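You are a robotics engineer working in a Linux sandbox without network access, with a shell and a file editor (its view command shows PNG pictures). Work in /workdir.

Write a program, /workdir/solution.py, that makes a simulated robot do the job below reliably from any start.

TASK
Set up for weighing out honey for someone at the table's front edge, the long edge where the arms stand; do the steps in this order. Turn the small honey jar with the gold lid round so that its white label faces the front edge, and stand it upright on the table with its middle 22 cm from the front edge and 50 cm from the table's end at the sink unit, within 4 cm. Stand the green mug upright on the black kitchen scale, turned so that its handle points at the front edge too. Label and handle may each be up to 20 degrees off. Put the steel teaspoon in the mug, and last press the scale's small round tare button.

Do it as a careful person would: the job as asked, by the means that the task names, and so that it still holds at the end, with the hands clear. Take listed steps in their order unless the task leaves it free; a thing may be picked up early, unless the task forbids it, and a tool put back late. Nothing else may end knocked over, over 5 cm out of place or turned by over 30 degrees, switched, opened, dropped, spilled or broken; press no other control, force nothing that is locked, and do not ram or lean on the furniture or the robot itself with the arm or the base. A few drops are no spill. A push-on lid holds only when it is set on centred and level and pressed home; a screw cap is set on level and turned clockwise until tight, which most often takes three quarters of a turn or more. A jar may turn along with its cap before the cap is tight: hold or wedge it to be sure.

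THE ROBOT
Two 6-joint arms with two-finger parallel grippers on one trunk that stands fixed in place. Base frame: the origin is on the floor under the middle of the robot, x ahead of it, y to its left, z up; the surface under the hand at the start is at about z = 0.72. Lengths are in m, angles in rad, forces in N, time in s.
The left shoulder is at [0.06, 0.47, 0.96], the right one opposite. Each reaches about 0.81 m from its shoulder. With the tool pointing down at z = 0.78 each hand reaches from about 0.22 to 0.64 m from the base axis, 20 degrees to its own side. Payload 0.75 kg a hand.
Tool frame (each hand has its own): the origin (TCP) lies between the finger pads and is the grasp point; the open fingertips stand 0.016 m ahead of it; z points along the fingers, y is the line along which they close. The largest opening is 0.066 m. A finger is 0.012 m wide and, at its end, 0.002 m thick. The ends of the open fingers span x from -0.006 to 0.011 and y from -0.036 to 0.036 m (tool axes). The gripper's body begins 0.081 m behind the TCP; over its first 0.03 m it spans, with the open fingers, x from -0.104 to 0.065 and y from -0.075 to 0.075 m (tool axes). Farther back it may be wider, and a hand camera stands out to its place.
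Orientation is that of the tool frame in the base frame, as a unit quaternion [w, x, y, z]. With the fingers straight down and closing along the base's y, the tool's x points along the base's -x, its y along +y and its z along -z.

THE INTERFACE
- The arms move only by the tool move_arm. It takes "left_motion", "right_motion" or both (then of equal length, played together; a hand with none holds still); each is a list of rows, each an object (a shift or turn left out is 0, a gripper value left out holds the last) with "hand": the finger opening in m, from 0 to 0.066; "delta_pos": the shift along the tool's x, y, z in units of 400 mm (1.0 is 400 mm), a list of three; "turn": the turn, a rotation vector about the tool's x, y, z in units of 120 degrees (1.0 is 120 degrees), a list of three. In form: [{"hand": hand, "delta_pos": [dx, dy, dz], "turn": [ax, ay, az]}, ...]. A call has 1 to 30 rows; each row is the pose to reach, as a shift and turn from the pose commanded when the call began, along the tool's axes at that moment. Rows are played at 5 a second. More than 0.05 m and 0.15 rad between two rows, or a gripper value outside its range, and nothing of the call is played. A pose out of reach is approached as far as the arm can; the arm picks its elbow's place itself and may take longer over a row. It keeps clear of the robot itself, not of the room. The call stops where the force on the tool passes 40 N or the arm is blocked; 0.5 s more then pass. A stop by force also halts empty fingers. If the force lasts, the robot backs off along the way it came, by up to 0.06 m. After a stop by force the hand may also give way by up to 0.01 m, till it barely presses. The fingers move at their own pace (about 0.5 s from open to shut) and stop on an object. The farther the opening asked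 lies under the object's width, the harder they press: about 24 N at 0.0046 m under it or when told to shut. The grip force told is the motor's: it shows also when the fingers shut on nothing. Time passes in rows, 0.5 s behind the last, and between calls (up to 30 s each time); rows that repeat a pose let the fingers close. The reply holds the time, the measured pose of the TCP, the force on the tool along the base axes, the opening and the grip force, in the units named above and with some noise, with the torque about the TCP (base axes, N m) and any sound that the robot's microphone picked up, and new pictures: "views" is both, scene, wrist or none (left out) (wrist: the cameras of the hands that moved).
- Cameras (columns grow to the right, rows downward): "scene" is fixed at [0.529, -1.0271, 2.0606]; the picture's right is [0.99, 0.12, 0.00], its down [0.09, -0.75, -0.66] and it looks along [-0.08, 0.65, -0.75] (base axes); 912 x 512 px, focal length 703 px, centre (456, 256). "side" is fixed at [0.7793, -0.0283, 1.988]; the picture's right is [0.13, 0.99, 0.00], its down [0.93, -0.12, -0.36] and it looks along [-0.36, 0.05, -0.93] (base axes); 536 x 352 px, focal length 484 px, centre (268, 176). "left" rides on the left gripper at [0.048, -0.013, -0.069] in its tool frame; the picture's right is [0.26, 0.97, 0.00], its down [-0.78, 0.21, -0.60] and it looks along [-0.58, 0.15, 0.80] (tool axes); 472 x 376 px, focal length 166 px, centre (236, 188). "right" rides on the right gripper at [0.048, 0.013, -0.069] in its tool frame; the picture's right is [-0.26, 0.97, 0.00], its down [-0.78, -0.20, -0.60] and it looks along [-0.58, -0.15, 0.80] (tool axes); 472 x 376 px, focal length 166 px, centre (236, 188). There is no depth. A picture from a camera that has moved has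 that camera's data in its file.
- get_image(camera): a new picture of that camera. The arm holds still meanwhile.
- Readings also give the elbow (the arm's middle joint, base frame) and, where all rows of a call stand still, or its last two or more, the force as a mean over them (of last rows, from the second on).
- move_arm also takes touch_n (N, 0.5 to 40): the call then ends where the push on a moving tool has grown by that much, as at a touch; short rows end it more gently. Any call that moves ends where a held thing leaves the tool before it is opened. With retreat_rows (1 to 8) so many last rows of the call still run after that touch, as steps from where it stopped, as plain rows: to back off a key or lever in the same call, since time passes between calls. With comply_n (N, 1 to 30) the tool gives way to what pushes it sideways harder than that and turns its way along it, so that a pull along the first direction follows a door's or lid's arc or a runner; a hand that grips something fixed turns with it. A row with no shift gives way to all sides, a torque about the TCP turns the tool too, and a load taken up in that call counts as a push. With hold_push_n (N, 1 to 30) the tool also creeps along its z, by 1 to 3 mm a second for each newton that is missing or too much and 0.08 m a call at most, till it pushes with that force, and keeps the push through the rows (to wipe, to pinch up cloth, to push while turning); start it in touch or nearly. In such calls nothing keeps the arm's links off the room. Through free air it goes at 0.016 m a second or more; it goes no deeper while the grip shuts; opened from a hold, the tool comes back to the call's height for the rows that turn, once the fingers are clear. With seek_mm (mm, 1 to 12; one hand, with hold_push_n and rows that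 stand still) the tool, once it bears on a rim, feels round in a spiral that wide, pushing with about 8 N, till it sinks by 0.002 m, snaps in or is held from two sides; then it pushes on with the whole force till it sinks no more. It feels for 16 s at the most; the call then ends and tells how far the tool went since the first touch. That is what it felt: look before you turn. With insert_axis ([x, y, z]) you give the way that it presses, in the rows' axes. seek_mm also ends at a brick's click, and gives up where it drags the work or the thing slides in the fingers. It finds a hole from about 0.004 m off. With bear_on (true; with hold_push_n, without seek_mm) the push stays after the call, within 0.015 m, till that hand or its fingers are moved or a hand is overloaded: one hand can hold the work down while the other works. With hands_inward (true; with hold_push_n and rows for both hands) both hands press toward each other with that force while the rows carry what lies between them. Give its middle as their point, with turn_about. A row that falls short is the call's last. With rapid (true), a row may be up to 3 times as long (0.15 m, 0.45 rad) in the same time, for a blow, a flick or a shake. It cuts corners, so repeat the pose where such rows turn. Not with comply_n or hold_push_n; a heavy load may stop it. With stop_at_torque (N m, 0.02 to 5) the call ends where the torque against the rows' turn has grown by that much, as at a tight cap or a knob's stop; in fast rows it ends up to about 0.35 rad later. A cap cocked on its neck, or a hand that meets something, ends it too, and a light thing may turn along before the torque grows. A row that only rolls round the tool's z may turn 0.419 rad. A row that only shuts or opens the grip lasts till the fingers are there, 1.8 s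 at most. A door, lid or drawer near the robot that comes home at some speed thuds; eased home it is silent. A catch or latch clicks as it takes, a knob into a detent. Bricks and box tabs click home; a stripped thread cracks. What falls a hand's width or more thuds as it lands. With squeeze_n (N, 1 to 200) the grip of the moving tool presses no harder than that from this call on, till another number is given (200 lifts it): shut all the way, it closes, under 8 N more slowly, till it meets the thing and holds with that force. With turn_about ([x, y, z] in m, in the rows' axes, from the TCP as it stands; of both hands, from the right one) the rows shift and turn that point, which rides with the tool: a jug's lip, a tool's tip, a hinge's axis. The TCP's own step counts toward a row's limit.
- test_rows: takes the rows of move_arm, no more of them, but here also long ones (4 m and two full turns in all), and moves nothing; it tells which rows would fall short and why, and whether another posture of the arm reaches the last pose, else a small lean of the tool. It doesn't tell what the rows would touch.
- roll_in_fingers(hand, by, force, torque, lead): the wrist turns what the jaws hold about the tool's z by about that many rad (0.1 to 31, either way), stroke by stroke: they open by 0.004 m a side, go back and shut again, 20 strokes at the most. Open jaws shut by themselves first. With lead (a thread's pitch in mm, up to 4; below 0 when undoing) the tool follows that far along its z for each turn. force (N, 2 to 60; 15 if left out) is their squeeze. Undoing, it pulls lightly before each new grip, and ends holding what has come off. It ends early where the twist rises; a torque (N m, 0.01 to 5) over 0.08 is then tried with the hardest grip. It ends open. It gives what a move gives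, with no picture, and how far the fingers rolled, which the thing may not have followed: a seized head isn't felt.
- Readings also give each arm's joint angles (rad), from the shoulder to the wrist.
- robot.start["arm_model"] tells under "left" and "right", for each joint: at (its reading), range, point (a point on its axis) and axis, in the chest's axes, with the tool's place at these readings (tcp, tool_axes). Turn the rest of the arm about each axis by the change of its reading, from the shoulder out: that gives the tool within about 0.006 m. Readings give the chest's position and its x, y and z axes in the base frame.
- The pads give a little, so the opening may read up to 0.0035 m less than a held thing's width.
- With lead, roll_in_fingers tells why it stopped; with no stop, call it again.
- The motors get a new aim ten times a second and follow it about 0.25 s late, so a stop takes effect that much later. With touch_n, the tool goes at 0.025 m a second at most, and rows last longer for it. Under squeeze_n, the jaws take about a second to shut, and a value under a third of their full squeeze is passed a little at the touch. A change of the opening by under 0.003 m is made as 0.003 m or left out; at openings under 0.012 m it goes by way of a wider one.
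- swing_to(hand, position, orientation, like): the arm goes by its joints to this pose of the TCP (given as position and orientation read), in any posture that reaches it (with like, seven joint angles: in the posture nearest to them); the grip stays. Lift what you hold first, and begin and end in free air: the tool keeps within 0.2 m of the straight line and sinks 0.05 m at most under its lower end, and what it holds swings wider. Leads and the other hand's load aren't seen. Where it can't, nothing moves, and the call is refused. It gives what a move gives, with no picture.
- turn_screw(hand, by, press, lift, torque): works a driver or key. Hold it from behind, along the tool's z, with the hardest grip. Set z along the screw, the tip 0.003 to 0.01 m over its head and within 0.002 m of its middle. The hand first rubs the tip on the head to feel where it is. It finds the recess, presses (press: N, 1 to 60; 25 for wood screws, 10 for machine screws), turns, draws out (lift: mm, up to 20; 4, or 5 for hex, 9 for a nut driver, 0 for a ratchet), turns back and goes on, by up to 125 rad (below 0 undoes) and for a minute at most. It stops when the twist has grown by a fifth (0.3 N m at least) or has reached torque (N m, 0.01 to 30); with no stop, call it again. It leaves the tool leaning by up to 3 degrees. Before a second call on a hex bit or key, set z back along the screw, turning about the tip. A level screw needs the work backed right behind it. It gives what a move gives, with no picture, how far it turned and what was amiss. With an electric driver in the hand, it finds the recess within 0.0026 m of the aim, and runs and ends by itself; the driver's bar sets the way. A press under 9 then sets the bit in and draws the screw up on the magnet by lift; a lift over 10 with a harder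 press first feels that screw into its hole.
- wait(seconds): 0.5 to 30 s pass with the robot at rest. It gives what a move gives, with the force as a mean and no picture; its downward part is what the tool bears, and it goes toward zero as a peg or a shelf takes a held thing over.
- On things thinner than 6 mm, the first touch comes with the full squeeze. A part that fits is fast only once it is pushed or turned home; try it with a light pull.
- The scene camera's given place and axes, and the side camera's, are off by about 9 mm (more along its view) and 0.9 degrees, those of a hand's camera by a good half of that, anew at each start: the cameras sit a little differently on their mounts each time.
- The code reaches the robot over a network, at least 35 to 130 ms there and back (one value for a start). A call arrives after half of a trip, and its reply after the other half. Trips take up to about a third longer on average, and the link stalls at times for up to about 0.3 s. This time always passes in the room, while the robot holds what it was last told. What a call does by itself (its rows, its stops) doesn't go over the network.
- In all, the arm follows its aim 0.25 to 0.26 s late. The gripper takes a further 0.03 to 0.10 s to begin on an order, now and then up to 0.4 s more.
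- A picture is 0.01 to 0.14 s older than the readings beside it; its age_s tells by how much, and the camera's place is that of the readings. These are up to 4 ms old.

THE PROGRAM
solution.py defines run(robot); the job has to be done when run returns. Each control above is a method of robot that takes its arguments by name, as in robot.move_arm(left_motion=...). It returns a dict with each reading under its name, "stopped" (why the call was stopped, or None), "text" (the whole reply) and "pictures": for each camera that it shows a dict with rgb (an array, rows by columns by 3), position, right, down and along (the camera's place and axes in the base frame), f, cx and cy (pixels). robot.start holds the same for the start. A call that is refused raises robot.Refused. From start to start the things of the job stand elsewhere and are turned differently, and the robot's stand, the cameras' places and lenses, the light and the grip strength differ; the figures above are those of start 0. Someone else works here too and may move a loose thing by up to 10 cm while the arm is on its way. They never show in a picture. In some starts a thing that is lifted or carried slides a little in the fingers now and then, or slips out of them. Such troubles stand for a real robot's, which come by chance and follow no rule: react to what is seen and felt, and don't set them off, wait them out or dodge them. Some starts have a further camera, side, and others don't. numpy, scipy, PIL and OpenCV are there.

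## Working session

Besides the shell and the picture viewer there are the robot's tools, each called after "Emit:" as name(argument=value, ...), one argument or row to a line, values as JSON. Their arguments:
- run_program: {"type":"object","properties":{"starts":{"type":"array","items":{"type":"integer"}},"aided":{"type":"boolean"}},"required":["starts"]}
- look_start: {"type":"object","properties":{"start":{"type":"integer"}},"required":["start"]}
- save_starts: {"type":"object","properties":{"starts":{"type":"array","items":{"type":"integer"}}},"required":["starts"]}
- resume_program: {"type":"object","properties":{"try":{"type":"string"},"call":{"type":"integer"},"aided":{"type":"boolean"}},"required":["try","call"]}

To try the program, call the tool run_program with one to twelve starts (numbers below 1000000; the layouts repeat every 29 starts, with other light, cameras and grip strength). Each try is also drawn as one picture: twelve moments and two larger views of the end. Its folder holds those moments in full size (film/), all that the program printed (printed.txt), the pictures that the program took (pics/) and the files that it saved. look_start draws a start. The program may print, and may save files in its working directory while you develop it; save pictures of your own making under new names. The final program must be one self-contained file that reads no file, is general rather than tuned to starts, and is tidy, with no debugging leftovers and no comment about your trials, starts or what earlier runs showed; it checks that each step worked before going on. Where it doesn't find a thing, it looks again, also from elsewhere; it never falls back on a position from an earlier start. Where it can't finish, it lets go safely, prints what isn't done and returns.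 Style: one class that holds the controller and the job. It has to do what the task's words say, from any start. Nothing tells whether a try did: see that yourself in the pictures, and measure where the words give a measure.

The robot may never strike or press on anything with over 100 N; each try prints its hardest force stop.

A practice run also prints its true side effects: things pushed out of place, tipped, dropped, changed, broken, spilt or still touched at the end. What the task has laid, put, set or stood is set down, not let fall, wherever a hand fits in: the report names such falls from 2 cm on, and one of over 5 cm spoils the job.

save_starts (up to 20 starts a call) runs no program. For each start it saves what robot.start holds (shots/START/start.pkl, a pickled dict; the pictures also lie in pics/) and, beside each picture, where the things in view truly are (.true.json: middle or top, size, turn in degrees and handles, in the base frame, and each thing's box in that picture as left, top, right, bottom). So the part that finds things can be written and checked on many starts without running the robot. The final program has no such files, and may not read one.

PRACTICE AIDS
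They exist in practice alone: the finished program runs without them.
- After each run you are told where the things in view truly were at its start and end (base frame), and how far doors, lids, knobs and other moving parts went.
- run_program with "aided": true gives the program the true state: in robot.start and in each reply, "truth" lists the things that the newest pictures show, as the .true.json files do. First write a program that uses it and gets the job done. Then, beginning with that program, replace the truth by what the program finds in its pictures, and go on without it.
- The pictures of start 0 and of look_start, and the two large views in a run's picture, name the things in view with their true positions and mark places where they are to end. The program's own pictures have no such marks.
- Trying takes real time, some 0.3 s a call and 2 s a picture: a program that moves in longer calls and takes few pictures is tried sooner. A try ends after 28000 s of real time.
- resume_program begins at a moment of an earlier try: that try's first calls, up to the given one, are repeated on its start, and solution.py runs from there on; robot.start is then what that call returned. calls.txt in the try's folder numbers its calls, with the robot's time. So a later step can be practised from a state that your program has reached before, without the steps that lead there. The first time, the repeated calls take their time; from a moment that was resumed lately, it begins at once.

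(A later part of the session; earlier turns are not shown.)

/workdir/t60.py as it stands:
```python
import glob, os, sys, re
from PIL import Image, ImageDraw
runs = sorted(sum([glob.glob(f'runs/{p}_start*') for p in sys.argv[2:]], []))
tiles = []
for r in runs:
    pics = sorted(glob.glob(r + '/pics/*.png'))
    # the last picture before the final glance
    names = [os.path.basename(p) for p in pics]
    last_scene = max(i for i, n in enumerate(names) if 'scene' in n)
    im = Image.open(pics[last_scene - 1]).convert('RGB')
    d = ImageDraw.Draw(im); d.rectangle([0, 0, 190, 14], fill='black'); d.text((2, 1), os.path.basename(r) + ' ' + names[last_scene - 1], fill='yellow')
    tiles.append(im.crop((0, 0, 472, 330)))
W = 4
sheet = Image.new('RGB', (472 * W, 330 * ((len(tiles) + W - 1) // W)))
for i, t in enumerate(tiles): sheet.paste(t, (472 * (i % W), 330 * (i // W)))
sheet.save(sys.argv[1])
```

View /workdir/v/final_tare_027_028.png

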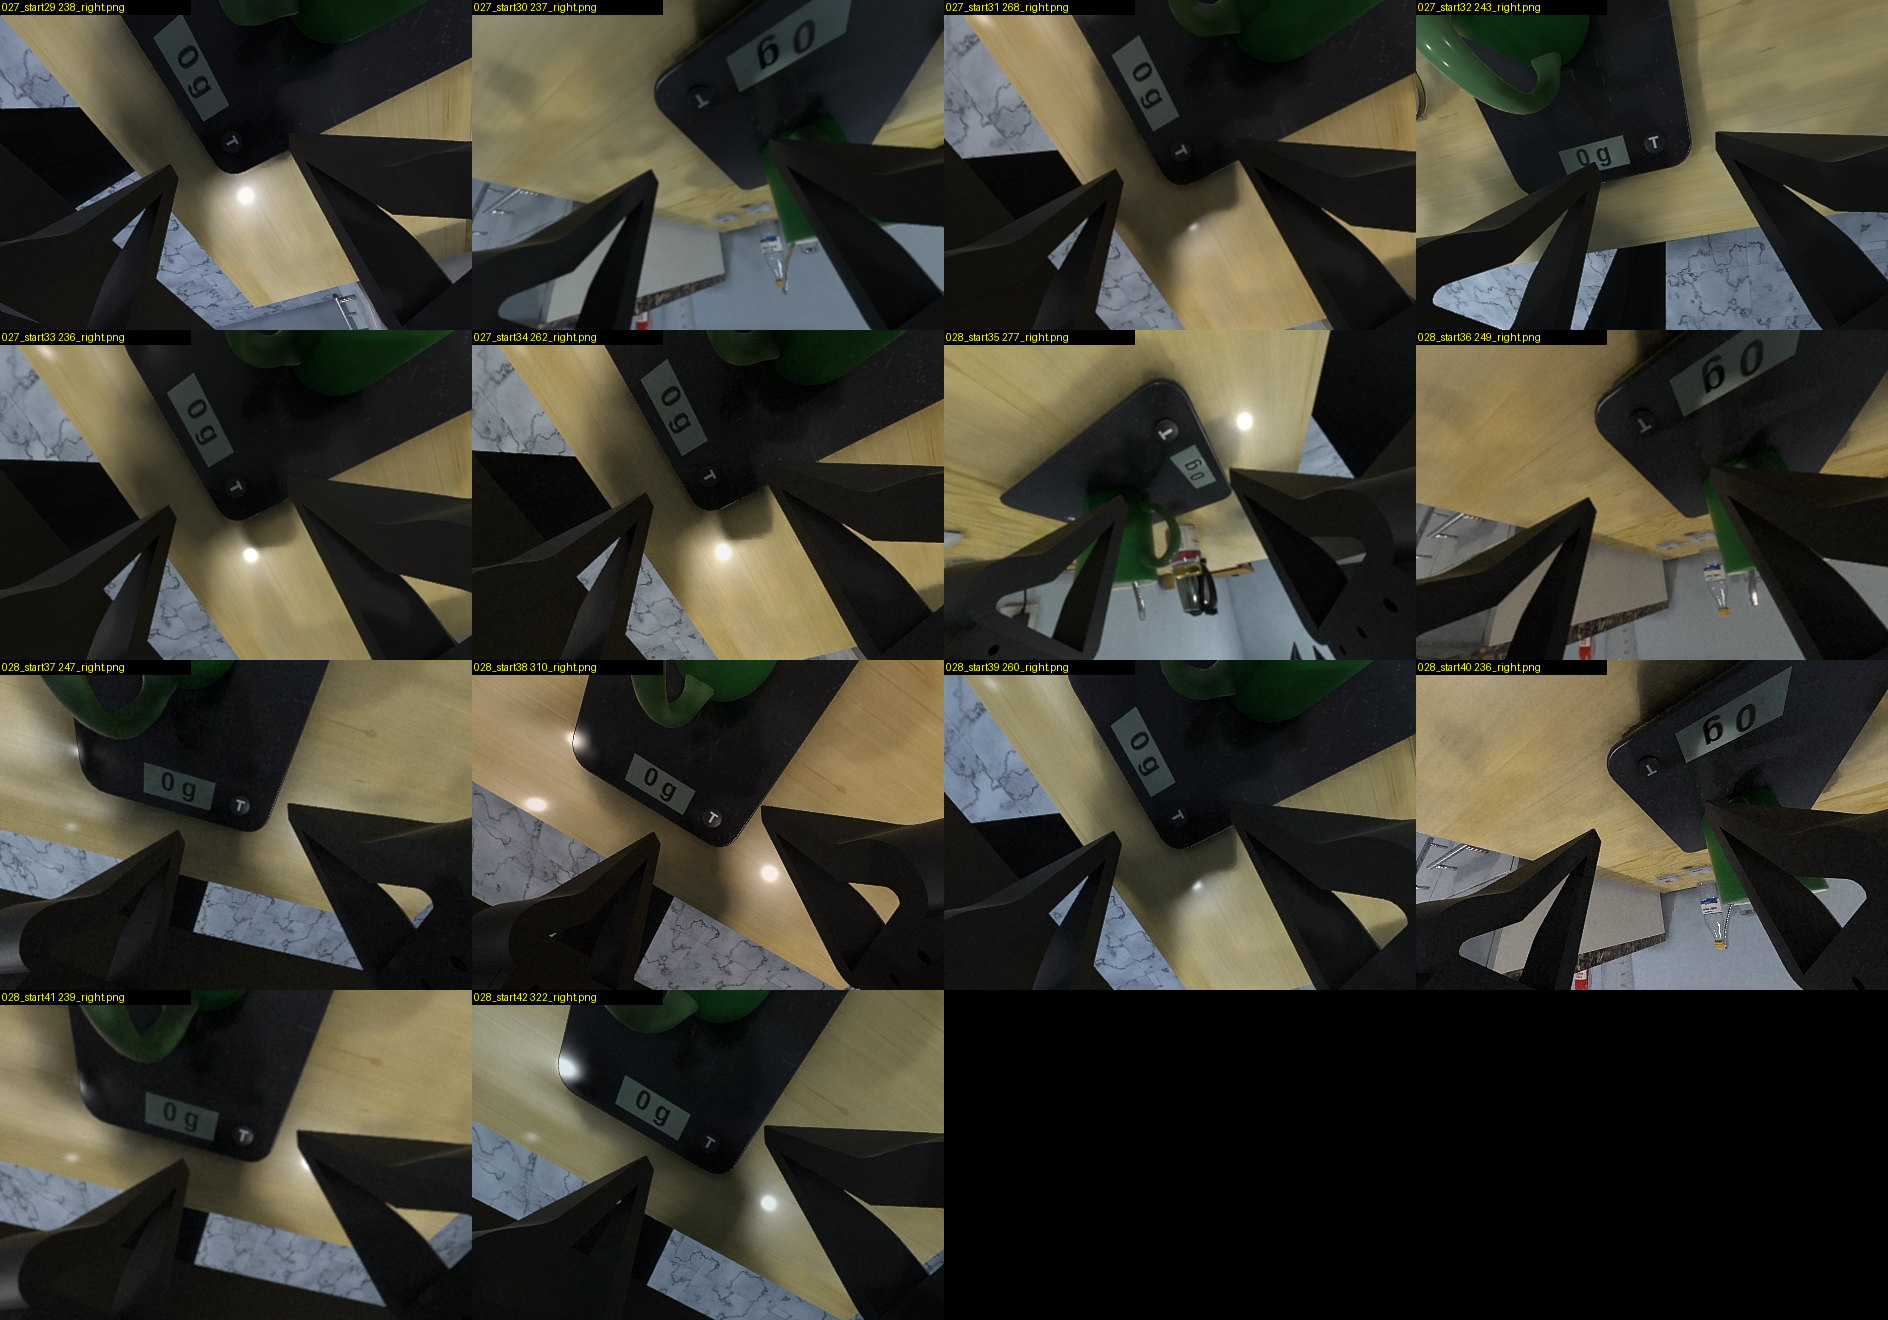

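Emit:
run_program(
  starts=[43,44,45,75,47,48,49,50],
  aided=false,
)

```text
start 43: the program ran to its end; ended at 392 s after 219 calls; force stops 0; side effects: none; picture: runs/029_start43/film.png
truly, at the start (base frame, m): honey jar middle [0.575, 0.044, 0.768], turned -85.0 degrees; pale worktable top top [0.628, 0.31, 0.72], turned -90.0 degrees; mug middle [0.523, -0.3, 0.767], turned -86.0 degrees; kitchen scale pan top [0.468, -0.1, 0.738], turned -90.0 degrees; teaspoon middle [0.429, 0.191, 0.727], turned 10.0 degrees; kitchen scale tare button middle [0.364, -0.155, 0.739], slid to -0.0 (shut 0.0, open 0.002); lid middle [0.575, 0.044, 0.812], turned -85.0 degrees; kitchen scale middle [0.45, -0.1, 0.729], turned -90.0 degrees; kettle switch middle [0.572, 0.448, 0.937], turned to 0.0 degrees (shut 0.0, open 14.0)
truly, at the end (base frame, m): honey jar middle [0.475, 0.079, 0.768], turned -88.0 degrees; pale worktable top top [0.628, 0.31, 0.72], turned -90.0 degrees; mug middle [0.452, -0.1, 0.785], turned 177.0 degrees; kitchen scale pan top [0.468, -0.1, 0.738], turned -90.0 degrees; teaspoon middle [0.474, -0.122, 0.808], turned 104.0 degrees; kitchen scale tare button middle [0.364, -0.155, 0.739], slid to -0.0 (shut 0.0, open 0.002); kettle switch middle [0.572, 0.448, 0.937], turned to 0.0 degrees (shut 0.0, open 14.0); kettle lid middle [0.659, 0.509, 0.926], turned to -0.0 degrees (shut 0.0, open 78.0)
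truly, parts that move: kitchen scale tare button slides from 0 (shut) to 2 (open) mm: -0 at the start, -0 to 2 on the way, -0 at the end; kettle switch turns from 0 (shut) to 14 (open) degrees: 0 at the start, 0 to 0 on the way, 0 at the end; kettle lid turns from 0 (shut) to 78 (open) degrees: -0 at the start, -0 to -0 on the way, -0 at the end; top left sink unit drawer slides from 0 (shut) to 475 (open) mm: 0 at the start, 0 to 0 on the way, 0 at the end

start 44: the program ran to its end; ended at 398 s after 215 calls; force stops 0; side effects: none; picture: runs/029_start44/film.png
truly, at the start (base frame, m): honey jar middle [0.517, 0.143, 0.768], turned 170.0 degrees; pale worktable top top [0.578, 0.36, 0.72], turned -90.0 degrees; mug middle [0.489, -0.269, 0.767], turned 62.0 degrees; kitchen scale pan top [0.418, -0.05, 0.738], turned -90.0 degrees; teaspoon middle [0.323, 0.221, 0.727], turned 85.0 degrees; kitchen scale tare button middle [0.314, -0.105, 0.739], slid to -0.0 (shut 0.0, open 0.002); lid middle [0.517, 0.143, 0.812], turned 170.0 degrees; kitchen scale middle [0.4, -0.05, 0.729], turned -90.0 degrees; kettle switch middle [0.522, 0.498, 0.937], turned to 0.0 degrees (shut 0.0, open 14.0)
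truly, at the end (base frame, m): honey jar middle [0.427, 0.123, 0.768], turned -86.0 degrees; pale worktable top top [0.578, 0.36, 0.72], turned -90.0 degrees; mug middle [0.403, -0.05, 0.785], turned 178.0 degrees; kitchen scale pan top [0.418, -0.05, 0.738], turned -90.0 degrees; teaspoon middle [0.427, -0.068, 0.807], turned 107.0 degrees; kitchen scale tare button middle [0.314, -0.105, 0.739], slid to -0.0 (shut 0.0, open 0.002); kettle switch middle [0.522, 0.498, 0.937], turned to 0.0 degrees (shut 0.0, open 14.0); sponge middle [0.45, -0.72, 0.926]; kettle lid middle [0.609, 0.559, 0.926], turned to -0.0 degrees (shut 0.0, open 78.0)
truly, parts that move: kitchen scale tare button slides from 0 (shut) to 2 (open) mm: -0 at the start, -0 to 2 on the way, -0 at the end; kettle switch turns from 0 (shut) to 14 (open) degrees: 0 at the start, 0 to 0 on the way, 0 at the end; kettle lid turns from 0 (shut) to 78 (open) degrees: -0 at the start, -0 to -0 on the way, -0 at the end; top left sink unit drawer slides from 0 (shut) to 475 (open) mm: 0 at the start, 0 to 0 on the way, 0 at the end

start 45: the program ran to its end; ended at 420 s after 235 calls; force stops 0; side effects: none; picture: runs/029_start45/film.png
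truly, at the start (base frame, m): honey jar middle [0.515, 0.115, 0.768], turned 109.0 degrees; pale worktable top top [0.578, 0.36, 0.72], turned -90.0 degrees; mug middle [0.472, -0.301, 0.767], turned -19.0 degrees; kitchen scale pan top [0.418, -0.05, 0.738], turned -90.0 degrees; teaspoon middle [0.353, 0.361, 0.727], turned 136.0 degrees; kitchen scale tare button middle [0.314, -0.105, 0.739], slid to -0.0 (shut 0.0, open 0.002); kitchen scale middle [0.4, -0.05, 0.729], turned -90.0 degrees; lid middle [0.515, 0.115, 0.812], turned 109.0 degrees
truly, at the end (base frame, m): honey jar middle [0.423, 0.132, 0.768], turned -88.0 degrees; pale worktable top top [0.578, 0.36, 0.72], turned -90.0 degrees; mug middle [0.402, -0.046, 0.785], turned -180.0 degrees; kitchen scale pan top [0.418, -0.05, 0.738], turned -90.0 degrees; teaspoon middle [0.413, -0.066, 0.808], turned 69.0 degrees; kitchen scale tare button middle [0.314, -0.105, 0.739], slid to -0.0 (shut 0.0, open 0.002); kettle switch middle [0.522, 0.498, 0.937], turned to 0.0 degrees (shut 0.0, open 14.0); sponge middle [0.45, -0.72, 0.926]; kettle lid middle [0.609, 0.559, 0.926], turned to -0.0 degrees (shut 0.0, open 78.0)
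truly, parts that move: kitchen scale tare button slides from 0 (shut) to 2 (open) mm: -0 at the start, -0 to 2 on the way, -0 at the end; kettle switch turns from 0 (shut) to 14 (open) degrees: 0 at the start, 0 to 0 on the way, 0 at the end; kettle lid turns from 0 (shut) to 78 (open) degrees: -0 at the start, -0 to -0 on the way, -0 at the end; top left sink unit drawer slides from 0 (shut) to 475 (open) mm: 0 at the start, 0 to 0 on the way, 0 at the end; second left sink unit drawer slides from 0 (shut) to 475 (open) mm: 0 at the start, 0 to 0 on the way, 0 at the end
Trying again: the mug is not where it was

start 75: the program ran to its end; ended at 545 s after 330 calls; force stops 0; side effects: none; picture: runs/029_start75/film.png
truly, at the start (base frame, m): honey jar middle [0.51, 0.114, 0.768], turned 142.0 degrees; pale worktable top top [0.578, 0.36, 0.72], turned -90.0 degrees; mug middle [0.473, -0.232, 0.767], turned 170.0 degrees; kitchen scale pan top [0.418, -0.05, 0.738], turned -90.0 degrees; teaspoon middle [0.405, 0.266, 0.727], turned 23.0 degrees; kitchen scale tare button middle [0.314, -0.105, 0.739], slid to -0.0 (shut 0.0, open 0.002); lid middle [0.51, 0.114, 0.812], turned 142.0 degrees; kitchen scale middle [0.4, -0.05, 0.729], turned -90.0 degrees; kettle switch middle [0.522, 0.498, 0.937], turned to 0.0 degrees (shut 0.0, open 14.0)
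truly, at the end (base frame, m): honey jar middle [0.431, 0.132, 0.768], turned -93.0 degrees; pale worktable top top [0.578, 0.36, 0.72], turned -90.0 degrees; mug middle [0.405, -0.049, 0.785], turned 179.0 degrees; kitchen scale pan top [0.418, -0.05, 0.738], turned -90.0 degrees; teaspoon middle [0.446, -0.052, 0.81], turned 158.0 degrees; kitchen scale tare button middle [0.314, -0.105, 0.739], slid to -0.0 (shut 0.0, open 0.002); sponge middle [0.45, -0.72, 0.926]; kettle lid middle [0.609, 0.559, 0.926], turned to -0.0 degrees (shut 0.0, open 78.0)
truly, parts that move: kitchen scale tare button slides from 0 (shut) to 2 (open) mm: -0 at the start, -0 to 2 on the way, -0 at the end; kettle switch turns from 0 (shut) to 14 (open) degrees: 0 at the start, 0 to 0 on the way, 0 at the end; kettle lid turns from 0 (shut) to 78 (open) degrees: -0 at the start, -0 to -0 on the way, -0 at the end; top left sink unit drawer slides from 0 (shut) to 475 (open) mm: 0 at the start, 0 to 0 on the way, 0 at the end
Trying again: the spoon is not in the grip
Trying again: stopped in row 3 (left hand): the held thing left the tool; the commanded pose is now the measured one
Trying again: stopped in row 6 (left hand): the held thing left the tool; the commanded pose is now the measured one

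start 47: the program ran to its end; ended at 392 s after 214 calls; force stops 0; side effects: none; picture: runs/029_start47/film.png
truly, at the start (base frame, m): honey jar middle [0.513, 0.11, 0.768], turned -148.0 degrees; pale worktable top top [0.578, 0.36, 0.72], turned -90.0 degrees; mug middle [0.465, -0.306, 0.767], turned -132.0 degrees; kitchen scale pan top [0.418, -0.05, 0.738], turned -90.0 degrees; teaspoon middle [0.409, 0.304, 0.727], turned 163.0 degrees; kitchen scale tare button middle [0.314, -0.105, 0.739], slid to -0.0 (shut 0.0, open 0.002); kitchen scale middle [0.4, -0.05, 0.729], turned -90.0 degrees; lid middle [0.513, 0.11, 0.812], turned -148.0 degrees; tear strip middle [0.671, -0.151, 0.725], turned -90.0 degrees; tear strip middle [0.672, -0.25, 0.725], turned -90.0 degrees; drink sachet middle [0.712, -0.15, 0.725], turned -90.0 degrees; drink sachet middle [0.713, -0.25, 0.725], turned -90.0 degrees
truly, at the end (base frame, m): honey jar middle [0.424, 0.129, 0.768], turned -88.0 degrees; pale worktable top top [0.578, 0.36, 0.72], turned -90.0 degrees; mug middle [0.402, -0.047, 0.785], turned 175.0 degrees; kitchen scale pan top [0.418, -0.05, 0.738], turned -90.0 degrees; teaspoon middle [0.418, -0.072, 0.81], turned 95.0 degrees; kitchen scale tare button middle [0.314, -0.105, 0.739], slid to -0.0 (shut 0.0, open 0.002); sponge middle [0.45, -0.72, 0.926]; kettle lid middle [0.609, 0.559, 0.926], turned to -0.0 degrees (shut 0.0, open 78.0); electric kettle middle [0.58, 0.539, 0.829], turned -145.0 degrees; lid middle [0.424, 0.129, 0.812], turned -88.0 degrees
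truly, parts that move: kitchen scale tare button slides from 0 (shut) to 2 (open) mm: -0 at the start, -0 to 2 on the way, -0 at the end; top left sink unit drawer slides from 0 (shut) to 475 (open) mm: 0 at the start, 0 to 0 on the way, 0 at the end; kettle switch turns from 0 (shut) to 14 (open) degrees: 0 at the start, 0 to 0 on the way, 0 at the end; kettle lid turns from 0 (shut) to 78 (open) degrees: -0 at the start, -0 to -0 on the way, -0 at the end; second left sink unit drawer slides from 0 (shut) to 475 (open) mm: 0 at the start, 0 to 0 on the way, 0 at the end

start 48: the program ran to its end; ended at 478 s after 276 calls; force stops 0; side effects: none; picture: runs/029_start48/film.png
truly, at the start (base frame, m): honey jar middle [0.575, 0.025, 0.768], turned 130.0 degrees; pale worktable top top [0.578, 0.36, 0.72], turned -90.0 degrees; mug middle [0.476, -0.272, 0.767], turned -134.0 degrees; kitchen scale pan top [0.418, -0.05, 0.738], turned -90.0 degrees; teaspoon middle [0.42, 0.326, 0.727], turned 44.0 degrees; kitchen scale tare button middle [0.314, -0.105, 0.739], slid to -0.0 (shut 0.0, open 0.002); lid middle [0.575, 0.025, 0.812], turned 130.0 degrees; kitchen scale middle [0.4, -0.05, 0.729], turned -90.0 degrees; kettle switch middle [0.522, 0.498, 0.937], turned to 0.0 degrees (shut 0.0, open 14.0); tear strip middle [0.672, -0.25, 0.725], turned -90.0 degrees; tear strip middle [0.671, -0.151, 0.725], turned -90.0 degrees
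truly, at the end (base frame, m): honey jar middle [0.425, 0.126, 0.768], turned -88.0 degrees; pale worktable top top [0.578, 0.36, 0.72], turned -90.0 degrees; mug middle [0.404, -0.047, 0.785], turned -180.0 degrees; kitchen scale pan top [0.418, -0.05, 0.738], turned -90.0 degrees; teaspoon middle [0.441, -0.053, 0.809], turned 169.0 degrees; kitchen scale tare button middle [0.314, -0.105, 0.739], slid to -0.0 (shut 0.0, open 0.002); kettle switch middle [0.522, 0.498, 0.937], turned to 0.0 degrees (shut 0.0, open 14.0); sponge middle [0.45, -0.72, 0.926]; kettle lid middle [0.609, 0.559, 0.926], turned to -0.0 degrees (shut 0.0, open 78.0); electric kettle middle [0.58, 0.539, 0.829], turned -145.0 degrees; lid middle [0.425, 0.126, 0.812], turned -88.0 degrees
truly, parts that move: kitchen scale tare button slides from 0 (shut) to 2 (open) mm: -0 at the start, -0 to 2 on the way, -0 at the end; kettle switch turns from 0 (shut) to 14 (open) degrees: 0 at the start, 0 to 0 on the way, 0 at the end; kettle lid turns from 0 (shut) to 78 (open) degrees: -0 at the start, -0 to -0 on the way, -0 at the end; top left sink unit drawer slides from 0 (shut) to 475 (open) mm: 0 at the start, 0 to 0 on the way, 0 at the end
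Trying again: the mug is not where it was

start 49: the program ran to its end; ended at 394 s after 218 calls; force stops 0; side effects: none; picture: runs/029_start49/film.png
truly, at the start (base frame, m): honey jar middle [0.526, 0.148, 0.768], turned 172.0 degrees; pale worktable top top [0.578, 0.36, 0.72], turned -90.0 degrees; mug middle [0.455, -0.307, 0.767], turned -129.0 degrees; kitchen scale pan top [0.418, -0.05, 0.738], turned -90.0 degrees; teaspoon middle [0.361, 0.337, 0.727], turned -119.0 degrees; kitchen scale tare button middle [0.314, -0.105, 0.739], slid to -0.0 (shut 0.0, open 0.002); lid middle [0.526, 0.148, 0.812], turned 172.0 degrees; kitchen scale middle [0.4, -0.05, 0.729], turned -90.0 degrees; kettle switch middle [0.522, 0.498, 0.937], turned to 0.0 degrees (shut 0.0, open 14.0); tear strip middle [0.672, -0.25, 0.725], turned -90.0 degrees; tear strip middle [0.671, -0.151, 0.725], turned -90.0 degrees
truly, at the end (base frame, m): honey jar middle [0.418, 0.128, 0.768], turned -91.0 degrees; pale worktable top top [0.578, 0.36, 0.72], turned -90.0 degrees; mug middle [0.398, -0.052, 0.785], turned 179.0 degrees; kitchen scale pan top [0.418, -0.05, 0.738], turned -90.0 degrees; teaspoon middle [0.419, -0.071, 0.808], turned 105.0 degrees; kitchen scale tare button middle [0.314, -0.105, 0.739], slid to -0.0 (shut 0.0, open 0.002); kettle switch middle [0.522, 0.498, 0.937], turned to 0.0 degrees (shut 0.0, open 14.0); sponge middle [0.45, -0.72, 0.926]; kettle lid middle [0.609, 0.559, 0.926], turned to -0.0 degrees (shut 0.0, open 78.0); lid middle [0.418, 0.128, 0.812], turned -91.0 degrees; electric kettle middle [0.58, 0.539, 0.829], turned -145.0 degrees
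truly, parts that move: kitchen scale tare button slides from 0 (shut) to 2 (open) mm: -0 at the start, -0 to 2 on the way, -0 at the end; kettle switch turns from 0 (shut) to 14 (open) degrees: 0 at the start, 0 to 0 on the way, 0 at the end; kettle lid turns from 0 (shut) to 78 (open) degrees: -0 at the start, -0 to -0 on the way, -0 at the end; top left sink unit drawer slides from 0 (shut) to 475 (open) mm: 0 at the start, 0 to 0 on the way, 0 at the end; second left sink unit drawer slides from 0 (shut) to 475 (open) mm: 0 at the start, 0 to 0 on the way, 0 at the end

start 50: the program ran to its end; ended at 426 s after 239 calls; force stops 0; side effects: none; picture: runs/029_start50/film.png
truly, at the start (base frame, m): honey jar middle [0.577, 0.006, 0.768], turned -131.0 degrees; pale worktable top top [0.578, 0.36, 0.72], turned -90.0 degrees; mug middle [0.473, -0.292, 0.767], turned -23.0 degrees; kitchen scale pan top [0.418, -0.05, 0.738], turned -90.0 degrees; teaspoon middle [0.4, 0.307, 0.727], turned 47.0 degrees; kitchen scale tare button middle [0.314, -0.105, 0.739], slid to -0.0 (shut 0.0, open 0.002); lid middle [0.577, 0.006, 0.812], turned -131.0 degrees; kitchen scale middle [0.4, -0.05, 0.729], turned -90.0 degrees; kettle switch middle [0.522, 0.498, 0.937], turned to 0.0 degrees (shut 0.0, open 14.0)
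truly, at the end (base frame, m): honey jar middle [0.424, 0.126, 0.768], turned -91.0 degrees; pale worktable top top [0.578, 0.36, 0.72], turned -90.0 degrees; mug middle [0.401, -0.052, 0.785], turned -179.0 degrees; kitchen scale pan top [0.418, -0.05, 0.738], turned -90.0 degrees; teaspoon middle [0.416, -0.073, 0.809], turned 84.0 degrees; kitchen scale tare button middle [0.314, -0.105, 0.739], slid to -0.0 (shut 0.0, open 0.002); kettle switch middle [0.522, 0.498, 0.937], turned to 0.0 degrees (shut 0.0, open 14.0); sponge middle [0.45, -0.72, 0.926]; kettle lid middle [0.609, 0.559, 0.926], turned to -0.0 degrees (shut 0.0, open 78.0); electric kettle middle [0.58, 0.539, 0.829], turned -145.0 degrees
truly, parts that move: kitchen scale tare button slides from 0 (shut) to 2 (open) mm: -0 at the start, -0 to 2 on the way, -0 at the end; kettle switch turns from 0 (shut) to 14 (open) degrees: 0 at the start, 0 to 0 on the way, 0 at the end; kettle lid turns from 0 (shut) to 78 (open) degrees: -0 at the start, -0 to -0 on the way, -0 at the end; top left sink unit drawer slides from 0 (shut) to 475 (open) mm: 0 at the start, 0 to 0 on the way, 0 at the end; second left sink unit drawer slides from 0 (shut) to 475 (open) mm: 0 at the start, 0 to 0 on the way, 0 at the end
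Trying again: the mug is not where it was
```

View /workdir/runs/029_start75/film.png

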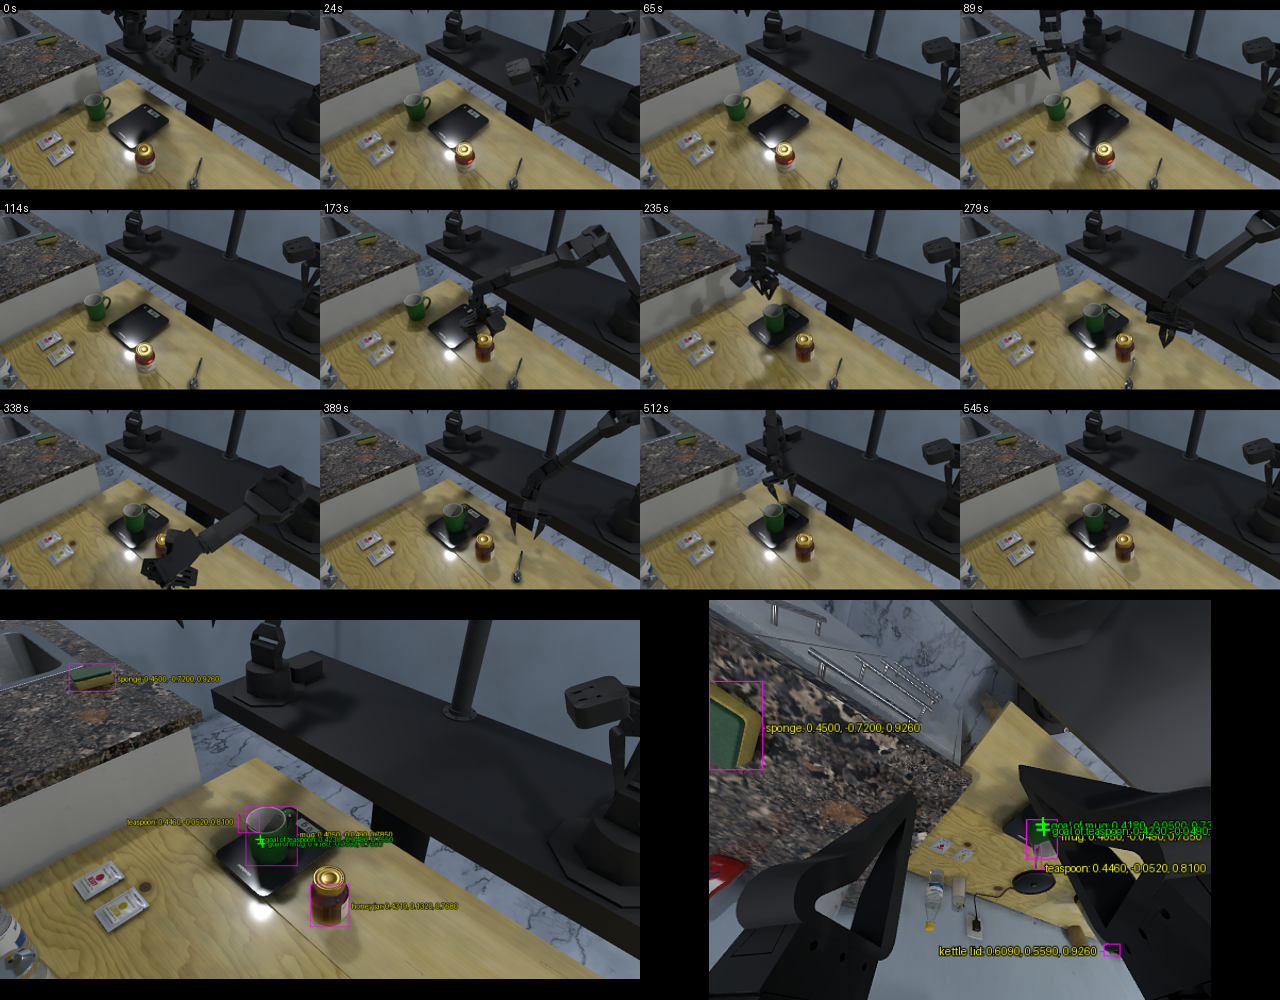

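```bash
cd /workdir; ls runs/029_start75/pics | grep png | tr '\n' ' '; grep -n "def grips" -A32 src/e_plan.py
```

```text
000_left.png 000_right.png 000_scene.png 000_side.png 011_left.png 014_left.png 019_left.png 023_left.png 027_left.png 031_left.png 035_left.png 038_left.png 046_right.png 050_right.png 055_right.png 059_right.png 063_right.png 067_right.png 071_right.png 074_right.png 078_scene.png 079_side.png 084_scene.png 086_right.png 087_side.png 089_left.png 109_left.png 114_left.png 120_scene.png 122_left.png 123_side.png 125_right.png 133_scene.png 135_left.png 136_side.png 151_right.png 154_right.png 161_scene.png 163_right.png 164_side.png 166_left.png 182_left.png 185_left.png 189_scene.png 191_right.png 192_side.png 194_left.png 213_left.png 216_left.png 219_scene.png 221_right.png 222_side.png 224_left.png 254_left.png 258_left.png 262_scene.png 264_right.png 265_side.png 267_left.png 286_left.png 289_left.png 292_scene.png 294_right.png 295_side.png 297_left.png 314_scene.png 316_right.png 317_side.png 326_left.png 334_right.png 340_right.png 357_right.png 362_scene.png 364_right.png 366_left.png 367_side.png 70:def grips(name):
71-    """Tool poses in a thing's axes (across the lid, astride the mug's wall, on the spoon's handle) and their costs."""
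72-    yaws = np.arange(-180, 180, 15) * DEG
73-    if name == "jar":
74-        yaw, tilt = spread(yaws, np.array([-12, 0, 12, 24, 35, 45, 55]) * DEG).T
75-        return tool_pose(0.091 * UP, yaw, tilt) @ ahead(0.006), 0.5 * np.abs(tilt - 12 * DEG)
76-    if name == "mug":
77-        wall, side, tilt = spread(yaws[np.abs(yaws) > 50 * DEG], [-np.pi / 2, np.pi / 2], np.array([-12, 0, 12, 24]) * DEG).T
78-        return tool_pose(0.0365 * heading(wall) + 0.083 * UP, wall + side, tilt) @ ahead(0.013), 0.8 * np.abs(tilt)
79-    along, yaw, tilt, roll = spread([SPOON_GRIP, SPOON_NECK], [np.pi, 0], np.array([-28, -15, 0, 15, 28]) * DEG,
80-                                    np.array([0, -20, 20, -35, 35]) * DEG).T
81-    axes = about(0, roll) @ tool_pose(np.zeros(3), yaw, tilt)[:, :3, :3]
82-    tips = np.outer(along, X) + np.outer(0.0052 * np.abs(np.sin(tilt)) + 0.011 * np.abs(np.sin(roll)), UP)
83-    toward_bowl = tilt * np.cos(yaw)
84-    return (pose(axes, tips - axes @ TIP), 0.3 * (28 * DEG - toward_bowl) + 0.25 * (yaw == 0)
85-            + np.where(along == SPOON_GRIP, 3, 0.6) * np.abs(roll))
86-
87-
88-def spoon_in_mug(mug):
89-    """Poses of the spoon with its tip on the mug's floor, leaning in any direction, and their costs."""
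90-    yaw, lean = spread(np.arange(-180, 180, 15) * DEG, np.array([18, 8, -12]) * DEG).T
91-    axes = about(2, yaw) @ about(1, np.pi / 2 - lean)
92-    tips = mug[:3] + 0.045 * np.tan(lean)[:, None] * heading(yaw) + MUG_FLOOR * UP
93-    return pose(axes, tips - axes @ SPOON_TIP), 0.5 * np.abs(lean - 18 * DEG)
94-
95-
96-def bent(arm, joints, shoulder, elbow=0.0):
97-    """The joints with shoulder and elbow bent down by these angles, and the tool turned as before."""
98-    tool, _, wrist = forward(arm, joints)
99-    return inverse(arm, shifted(tool, forward(arm, joints + [0, shoulder, elbow, 0, 0, 0])[2] - wrist))
100-
101-
102-def in_stairs(arm, path):
```

Emit:
run_program(
  starts=[51,52,53,54,55,56,57],
  aided=false,
)

```text
start 51: the program ran to its end; ended at 411 s after 224 calls; force stops 0; side effects: none; picture: runs/030_start51/film.png
truly, at the start (base frame, m): honey jar middle [0.593, 0.063, 0.768], turned -148.0 degrees; pale worktable top top [0.578, 0.36, 0.72], turned -90.0 degrees; mug middle [0.47, -0.22, 0.767], turned -143.0 degrees; kitchen scale pan top [0.418, -0.05, 0.738], turned -90.0 degrees; teaspoon middle [0.353, 0.371, 0.727], turned -68.0 degrees; kitchen scale tare button middle [0.314, -0.105, 0.739], slid to -0.0 (shut 0.0, open 0.002); kitchen scale middle [0.4, -0.05, 0.729], turned -90.0 degrees; lid middle [0.593, 0.063, 0.812], turned -148.0 degrees; kettle switch middle [0.522, 0.498, 0.937], turned to 0.0 degrees (shut 0.0, open 14.0); tear strip middle [0.671, -0.151, 0.725], turned -90.0 degrees
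truly, at the end (base frame, m): honey jar middle [0.426, 0.127, 0.768], turned -88.0 degrees; pale worktable top top [0.578, 0.36, 0.72], turned -90.0 degrees; mug middle [0.4, -0.051, 0.785], turned 180.0 degrees; kitchen scale pan top [0.418, -0.05, 0.738], turned -90.0 degrees; teaspoon middle [0.438, -0.062, 0.809], turned 154.0 degrees; kitchen scale tare button middle [0.314, -0.105, 0.739], slid to -0.0 (shut 0.0, open 0.002); kettle switch middle [0.522, 0.498, 0.937], turned to 0.0 degrees (shut 0.0, open 14.0); sponge middle [0.45, -0.72, 0.926]; kettle lid middle [0.609, 0.559, 0.926], turned to -0.0 degrees (shut 0.0, open 78.0); electric kettle middle [0.58, 0.539, 0.829], turned -145.0 degrees
truly, parts that move: kitchen scale tare button slides from 0 (shut) to 2 (open) mm: -0 at the start, -0 to 2 on the way, -0 at the end; kettle switch turns from 0 (shut) to 14 (open) degrees: 0 at the start, 0 to 0 on the way, 0 at the end; kettle lid turns from 0 (shut) to 78 (open) degrees: -0 at the start, -0 to -0 on the way, -0 at the end; top left sink unit drawer slides from 0 (shut) to 475 (open) mm: 0 at the start, 0 to 0 on the way, 0 at the end

start 52: the program ran to its end; ended at 430 s after 234 calls; force stops 0; side effects: none; picture: runs/030_start52/film.png
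truly, at the start (base frame, m): honey jar middle [0.573, 0.124, 0.768], turned -175.0 degrees; pale worktable top top [0.578, 0.41, 0.72], turned -90.0 degrees; mug middle [0.465, -0.173, 0.767], turned 74.0 degrees; kitchen scale pan top [0.418, 0.0, 0.738], turned -90.0 degrees; teaspoon middle [0.504, 0.407, 0.727], turned 2.0 degrees; kitchen scale tare button middle [0.314, -0.055, 0.739], slid to -0.0 (shut 0.0, open 0.002); lid middle [0.573, 0.124, 0.812], turned -175.0 degrees; kitchen scale middle [0.4, 0.0, 0.729], turned -90.0 degrees; kettle switch middle [0.522, 0.548, 0.937], turned to 0.0 degrees (shut 0.0, open 14.0); kettle base middle [0.68, 0.27, 0.732], turned -90.0 degrees
truly, at the end (base frame, m): honey jar middle [0.424, 0.179, 0.768], turned -89.0 degrees; pale worktable top top [0.578, 0.41, 0.72], turned -90.0 degrees; mug middle [0.403, 0.003, 0.785], turned 177.0 degrees; kitchen scale pan top [0.418, 0.0, 0.738], turned -90.0 degrees; teaspoon middle [0.427, -0.018, 0.808], turned 100.0 degrees; kitchen scale tare button middle [0.314, -0.055, 0.739], slid to -0.0 (shut 0.0, open 0.002); kettle switch middle [0.522, 0.548, 0.937], turned to 0.0 degrees (shut 0.0, open 14.0); sponge middle [0.45, -0.67, 0.926]; lid middle [0.424, 0.179, 0.812], turned -89.0 degrees; kettle lid middle [0.609, 0.609, 0.926], turned to -0.0 degrees (shut 0.0, open 78.0); top left sink unit drawer middle [0.581, -0.554, 0.789], slid to 0.0 (shut 0.0, open 0.475)
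truly, parts that move: kitchen scale tare button slides from 0 (shut) to 2 (open) mm: -0 at the start, -0 to 2 on the way, -0 at the end; kettle switch turns from 0 (shut) to 14 (open) degrees: 0 at the start, 0 to 0 on the way, 0 at the end; top left sink unit drawer slides from 0 (shut) to 475 (open) mm: 0 at the start, 0 to 0 on the way, 0 at the end; kettle lid turns from 0 (shut) to 78 (open) degrees: -0 at the start, -0 to -0 on the way, -0 at the end
Trying again: the mug is not where it was

start 53: the program ran to its end; ended at 503 s after 292 calls; force stops 0; side effects: none; picture: runs/030_start53/film.png
truly, at the start (base frame, m): honey jar middle [0.586, 0.031, 0.768], turned -138.0 degrees; pale worktable top top [0.578, 0.36, 0.72], turned -90.0 degrees; mug middle [0.481, -0.294, 0.767], turned -1.0 degrees; kitchen scale pan top [0.418, -0.05, 0.738], turned -90.0 degrees; teaspoon middle [0.344, 0.265, 0.727], turned -169.0 degrees; kitchen scale tare button middle [0.314, -0.105, 0.739], slid to -0.0 (shut 0.0, open 0.002); lid middle [0.586, 0.031, 0.812], turned -138.0 degrees; kitchen scale middle [0.4, -0.05, 0.729], turned -90.0 degrees; tear strip middle [0.672, -0.25, 0.725], turned -90.0 degrees; tear strip middle [0.671, -0.151, 0.725], turned -90.0 degrees; drink sachet middle [0.713, -0.25, 0.725], turned -90.0 degrees; kettle switch middle [0.522, 0.498, 0.937], turned to 0.0 degrees (shut 0.0, open 14.0); top left sink unit drawer middle [0.581, -0.604, 0.789], slid to 0.0 (shut 0.0, open 0.475); drink sachet middle [0.712, -0.15, 0.725], turned -90.0 degrees
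truly, at the end (base frame, m): honey jar middle [0.428, 0.128, 0.768], turned -88.0 degrees; pale worktable top top [0.578, 0.36, 0.72], turned -90.0 degrees; mug middle [0.4, -0.051, 0.785], turned 178.0 degrees; kitchen scale pan top [0.418, -0.05, 0.738], turned -90.0 degrees; teaspoon middle [0.431, -0.058, 0.806], turned 133.0 degrees; kitchen scale tare button middle [0.314, -0.105, 0.739], slid to -0.0 (shut 0.0, open 0.002); kettle switch middle [0.522, 0.498, 0.937], turned to 0.0 degrees (shut 0.0, open 14.0); sponge middle [0.45, -0.72, 0.926]; kettle lid middle [0.609, 0.559, 0.926], turned to -0.0 degrees (shut 0.0, open 78.0)
truly, parts that move: kitchen scale tare button slides from 0 (shut) to 2 (open) mm: -0 at the start, -0 to 2 on the way, -0 at the end; kettle switch turns from 0 (shut) to 14 (open) degrees: 0 at the start, 0 to 0 on the way, 0 at the end; top left sink unit drawer slides from 0 (shut) to 475 (open) mm: 0 at the start, 0 to 0 on the way, 0 at the end; kettle lid turns from 0 (shut) to 78 (open) degrees: -0 at the start, -0 to -0 on the way, -0 at the end; second left sink unit drawer slides from 0 (shut) to 475 (open) mm: 0 at the start, 0 to 0 on the way, 0 at the end
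Trying again: the spoon is not in the grip

start 54: the program ran to its end; ended at 409 s after 218 calls; force stops 0; side effects: none; picture: runs/030_start54/film.png
truly, at the start (base frame, m): honey jar middle [0.522, 0.117, 0.768], turned -158.0 degrees; pale worktable top top [0.578, 0.36, 0.72], turned -90.0 degrees; mug middle [0.493, -0.274, 0.767], turned 18.0 degrees; kitchen scale pan top [0.418, -0.05, 0.738], turned -90.0 degrees; teaspoon middle [0.444, 0.288, 0.727], turned 74.0 degrees; kitchen scale tare button middle [0.314, -0.105, 0.739], slid to -0.0 (shut 0.0, open 0.002); lid middle [0.522, 0.117, 0.812], turned -158.0 degrees; kitchen scale middle [0.4, -0.05, 0.729], turned -90.0 degrees; kettle switch middle [0.522, 0.498, 0.937], turned to 0.0 degrees (shut 0.0, open 14.0)
truly, at the end (base frame, m): honey jar middle [0.422, 0.131, 0.768], turned -88.0 degrees; pale worktable top top [0.578, 0.36, 0.72], turned -90.0 degrees; mug middle [0.4, -0.049, 0.785], turned 178.0 degrees; kitchen scale pan top [0.418, -0.05, 0.738], turned -90.0 degrees; teaspoon middle [0.434, -0.058, 0.807], turned 150.0 degrees; kitchen scale tare button middle [0.314, -0.105, 0.739], slid to -0.0 (shut 0.0, open 0.002); kettle switch middle [0.522, 0.498, 0.937], turned to 0.0 degrees (shut 0.0, open 14.0); sponge middle [0.45, -0.72, 0.926]; kettle lid middle [0.609, 0.559, 0.926], turned to -0.0 degrees (shut 0.0, open 78.0); lid middle [0.422, 0.131, 0.812], turned -88.0 degrees; electric kettle middle [0.58, 0.539, 0.829], turned -145.0 degrees
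truly, parts that move: kitchen scale tare button slides from 0 (shut) to 2 (open) mm: -0 at the start, -0 to 2 on the way, -0 at the end; kettle switch turns from 0 (shut) to 14 (open) degrees: 0 at the start, 0 to 0 on the way, 0 at the end; kettle lid turns from 0 (shut) to 78 (open) degrees: -0 at the start, -0 to -0 on the way, -0 at the end; top left sink unit drawer slides from 0 (shut) to 475 (open) mm: 0 at the start, 0 to 0 on the way, 0 at the end

start 55: the program ran to its end; ended at 392 s after 223 calls; force stops 0; side effects: none; picture: runs/030_start55/film.png
truly, at the start (base frame, m): honey jar middle [0.572, 0.053, 0.768], turned -161.0 degrees; pale worktable top top [0.578, 0.36, 0.72], turned -90.0 degrees; mug middle [0.463, -0.243, 0.767], turned 129.0 degrees; kitchen scale pan top [0.418, -0.05, 0.738], turned -90.0 degrees; teaspoon middle [0.503, 0.366, 0.727], turned 7.0 degrees; kitchen scale tare button middle [0.314, -0.105, 0.739], slid to -0.0 (shut 0.0, open 0.002); kitchen scale middle [0.4, -0.05, 0.729], turned -90.0 degrees; lid middle [0.572, 0.053, 0.812], turned -161.0 degrees; tear strip middle [0.671, -0.151, 0.725], turned -90.0 degrees; tear strip middle [0.672, -0.25, 0.725], turned -90.0 degrees; kettle switch middle [0.522, 0.498, 0.937], turned to 0.0 degrees (shut 0.0, open 14.0); drink sachet middle [0.712, -0.15, 0.725], turned -90.0 degrees; drink sachet middle [0.713, -0.25, 0.725], turned -90.0 degrees
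truly, at the end (base frame, m): honey jar middle [0.426, 0.133, 0.768], turned -87.0 degrees; pale worktable top top [0.578, 0.36, 0.72], turned -90.0 degrees; mug middle [0.406, -0.055, 0.785], turned -179.0 degrees; kitchen scale pan top [0.418, -0.05, 0.738], turned -90.0 degrees; teaspoon middle [0.416, -0.077, 0.81], turned 86.0 degrees; kitchen scale tare button middle [0.314, -0.105, 0.739], slid to -0.0 (shut 0.0, open 0.002); kettle switch middle [0.522, 0.498, 0.937], turned to 0.0 degrees (shut 0.0, open 14.0); sponge middle [0.45, -0.72, 0.926]; kettle lid middle [0.609, 0.559, 0.926], turned to -0.0 degrees (shut 0.0, open 78.0); lid middle [0.426, 0.133, 0.812], turned -87.0 degrees; electric kettle middle [0.58, 0.539, 0.829], turned -145.0 degrees
truly, parts that move: kitchen scale tare button slides from 0 (shut) to 2 (open) mm: -0 at the start, -0 to 2 on the way, -0 at the end; kettle switch turns from 0 (shut) to 14 (open) degrees: 0 at the start, 0 to 0 on the way, 0 at the end; top left sink unit drawer slides from 0 (shut) to 475 (open) mm: 0 at the start, 0 to 0 on the way, 0 at the end; kettle lid turns from 0 (shut) to 78 (open) degrees: -0 at the start, -0 to -0 on the way, -0 at the end; second left sink unit drawer slides from 0 (shut) to 475 (open) mm: 0 at the start, 0 to 0 on the way, 0 at the end

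start 56: the program ran to its end; ended at 408 s after 228 calls; force stops 0; side effects: none; picture: runs/030_start56/film.png
truly, at the start (base frame, m): honey jar middle [0.591, 0.054, 0.768], turned -161.0 degrees; pale worktable top top [0.578, 0.36, 0.72], turned -90.0 degrees; mug middle [0.474, -0.255, 0.767], turned -15.0 degrees; kitchen scale pan top [0.418, -0.05, 0.738], turned -90.0 degrees; teaspoon middle [0.423, 0.284, 0.727], turned -44.0 degrees; kitchen scale tare button middle [0.314, -0.105, 0.739], slid to -0.0 (shut 0.0, open 0.002); kitchen scale middle [0.4, -0.05, 0.729], turned -90.0 degrees; lid middle [0.591, 0.054, 0.812], turned -161.0 degrees; tear strip middle [0.672, -0.25, 0.725], turned -90.0 degrees; tear strip middle [0.671, -0.151, 0.725], turned -90.0 degrees
truly, at the end (base frame, m): honey jar middle [0.425, 0.124, 0.768], turned -88.0 degrees; pale worktable top top [0.578, 0.36, 0.72], turned -90.0 degrees; mug middle [0.402, -0.048, 0.785], turned 180.0 degrees; kitchen scale pan top [0.418, -0.05, 0.738], turned -90.0 degrees; teaspoon middle [0.424, -0.065, 0.807], turned 103.0 degrees; kitchen scale tare button middle [0.314, -0.105, 0.739], slid to -0.0 (shut 0.0, open 0.002); sponge middle [0.45, -0.72, 0.926]; kettle lid middle [0.609, 0.559, 0.926], turned to -0.0 degrees (shut 0.0, open 78.0)
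truly, parts that move: kitchen scale tare button slides from 0 (shut) to 2 (open) mm: -0 at the start, -0 to 2 on the way, -0 at the end; top left sink unit drawer slides from 0 (shut) to 475 (open) mm: 0 at the start, 0 to 0 on the way, 0 at the end; kettle lid turns from 0 (shut) to 78 (open) degrees: -0 at the start, -0 to -0 on the way, -0 at the end; kettle switch turns from 0 (shut) to 14 (open) degrees: 0 at the start, 0 to 0 on the way, 0 at the end

start 57: the program ran to its end; ended at 448 s after 253 calls; force stops 0; side effects: none; picture: runs/030_start57/film.png
truly, at the start (base frame, m): honey jar middle [0.587, 0.111, 0.768], turned 60.0 degrees; pale worktable top top [0.578, 0.46, 0.72], turned -90.0 degrees; mug middle [0.47, -0.166, 0.767], turned 146.0 degrees; kitchen scale pan top [0.418, 0.05, 0.738], turned -90.0 degrees; teaspoon middle [0.368, 0.389, 0.727], turned -77.0 degrees; kitchen scale tare button middle [0.314, -0.005, 0.739], slid to -0.0 (shut 0.0, open 0.002); kitchen scale middle [0.4, 0.05, 0.729], turned -90.0 degrees; lid middle [0.587, 0.111, 0.812], turned 60.0 degrees
truly, at the end (base frame, m): honey jar middle [0.433, 0.232, 0.768], turned -89.0 degrees; pale worktable top top [0.578, 0.46, 0.72], turned -90.0 degrees; mug middle [0.403, 0.05, 0.785], turned -179.0 degrees; kitchen scale pan top [0.418, 0.05, 0.738], turned -90.0 degrees; teaspoon middle [0.441, 0.045, 0.808], turned 157.0 degrees; kitchen scale tare button middle [0.314, -0.005, 0.739], slid to -0.0 (shut 0.0, open 0.002); sponge middle [0.45, -0.62, 0.926]; kettle switch middle [0.522, 0.598, 0.937], turned to 0.0 degrees (shut 0.0, open 14.0); lid middle [0.433, 0.232, 0.812], turned -89.0 degrees; kettle lid middle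 [0.609, 0.659, 0.926], turned to -0.0 degrees (shut 0.0, open 78.0); top left sink unit drawer middle [0.581, -0.504, 0.789], slid to 0.0 (shut 0.0, open 0.475)
truly, parts that move: kitchen scale tare button slides from 0 (shut) to 2 (open) mm: -0 at the start, -0 to 2 on the way, -0 at the end; top left sink unit drawer slides from 0 (shut) to 475 (open) mm: 0 at the start, 0 to 0 on the way, 0 at the end; kettle switch turns from 0 (shut) to 14 (open) degrees: 0 at the start, 0 to 0 on the way, 0 at the end; kettle lid turns from 0 (shut) to 78 (open) degrees: -0 at the start, -0 to -0 on the way, -0 at the end; second left sink unit drawer slides from 0 (shut) to 475 (open) mm: 0 at the start, 0 to 0 on the way, 0 at the end
Trying again: stopped in row 6 (left hand): the held thing left the tool; the commanded pose is now the measured one
```

```bash
cd /workdir; python3 t60.py v/final_tare_029_030.png 029 030
python3 - <<'EOF'
import numpy as np
rows={43:((.628,.31),(.475,.079,-88),177),44:((.578,.36),(.427,.123,-86),178),45:((.578,.36),(.423,.132,-88),180),75:((.578,.36),(.431,.132,-93),179),
47:((.578,.36),(.424,.129,-88),175),48:((.578,.36),(.425,.126,-88),180),49:((.578,.36),(.418,.128,-91),179),50:((.578,.36),(.424,.126,-91),-179),
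51:((.578,.36),(.426,.127,-88),180),52:((.578,.41),(.424,.179,-89),177),53:((.578,.36),(.428,.128,-88),178),54:((.578,.36),(.422,.131,-88),178),
55:((.578,.36),(.426,.133,-87),-179),56:((.578,.36),(.425,.124,-88),180),57:((.578,.46),(.433,.232,-89),-179)}
v=np.array([(1000*np.hypot(j[0]-t[0]+.148,j[1]-t[1]+.23),j[2]+90,m%360-180) for t,j,m in rows.values()])
print('worst jar mm, label, handle', np.abs(v).max(0).round(1))
EOF
md5sum solution.py runs/0{27,28,29,30}_start*/solution.py | cut -c1-32 | sort | uniq -c
grep -H . runs/0{27,28,29,30}_start*/printed.txt | sed -E 's#runs/[0-9]+_##; s#/printed.txt##' | cut -c1-110; cat runs/030_start5{3,7}/calls.txt | grep -c swing_to
```

```text
worst jar mm, label, handle [12.2  4.   5. ]
     30 380c4b02956c668915a1fff27015b631
start31:Trying again: the jar is not where it was
start34:Trying again: the mug is not where it was
start38:Trying again: the mug is not where it was
start39:Trying again: the mug is not where it was
start42:Trying again: no free way
start42:Trying again: stopped in row 10 (left hand): the held thing left the tool; the commanded pose is now t
start45:Trying again: the mug is not where it was
start48:Trying again: the mug is not where it was
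start50:Trying again: the mug is not where it was
start75:Trying again: the spoon is not in the grip
start75:Trying again: stopped in row 3 (left hand): the held thing left the tool; the commanded pose is now th
start75:Trying again: stopped in row 6 (left hand): the held thing left the tool; the commanded pose is now th
start52:Trying again: the mug is not where it was
start53:Trying again: the spoon is not in the grip
start57:Trying again: stopped in row 6 (left hand): the held thing left the tool; the commanded pose is now th
5
```

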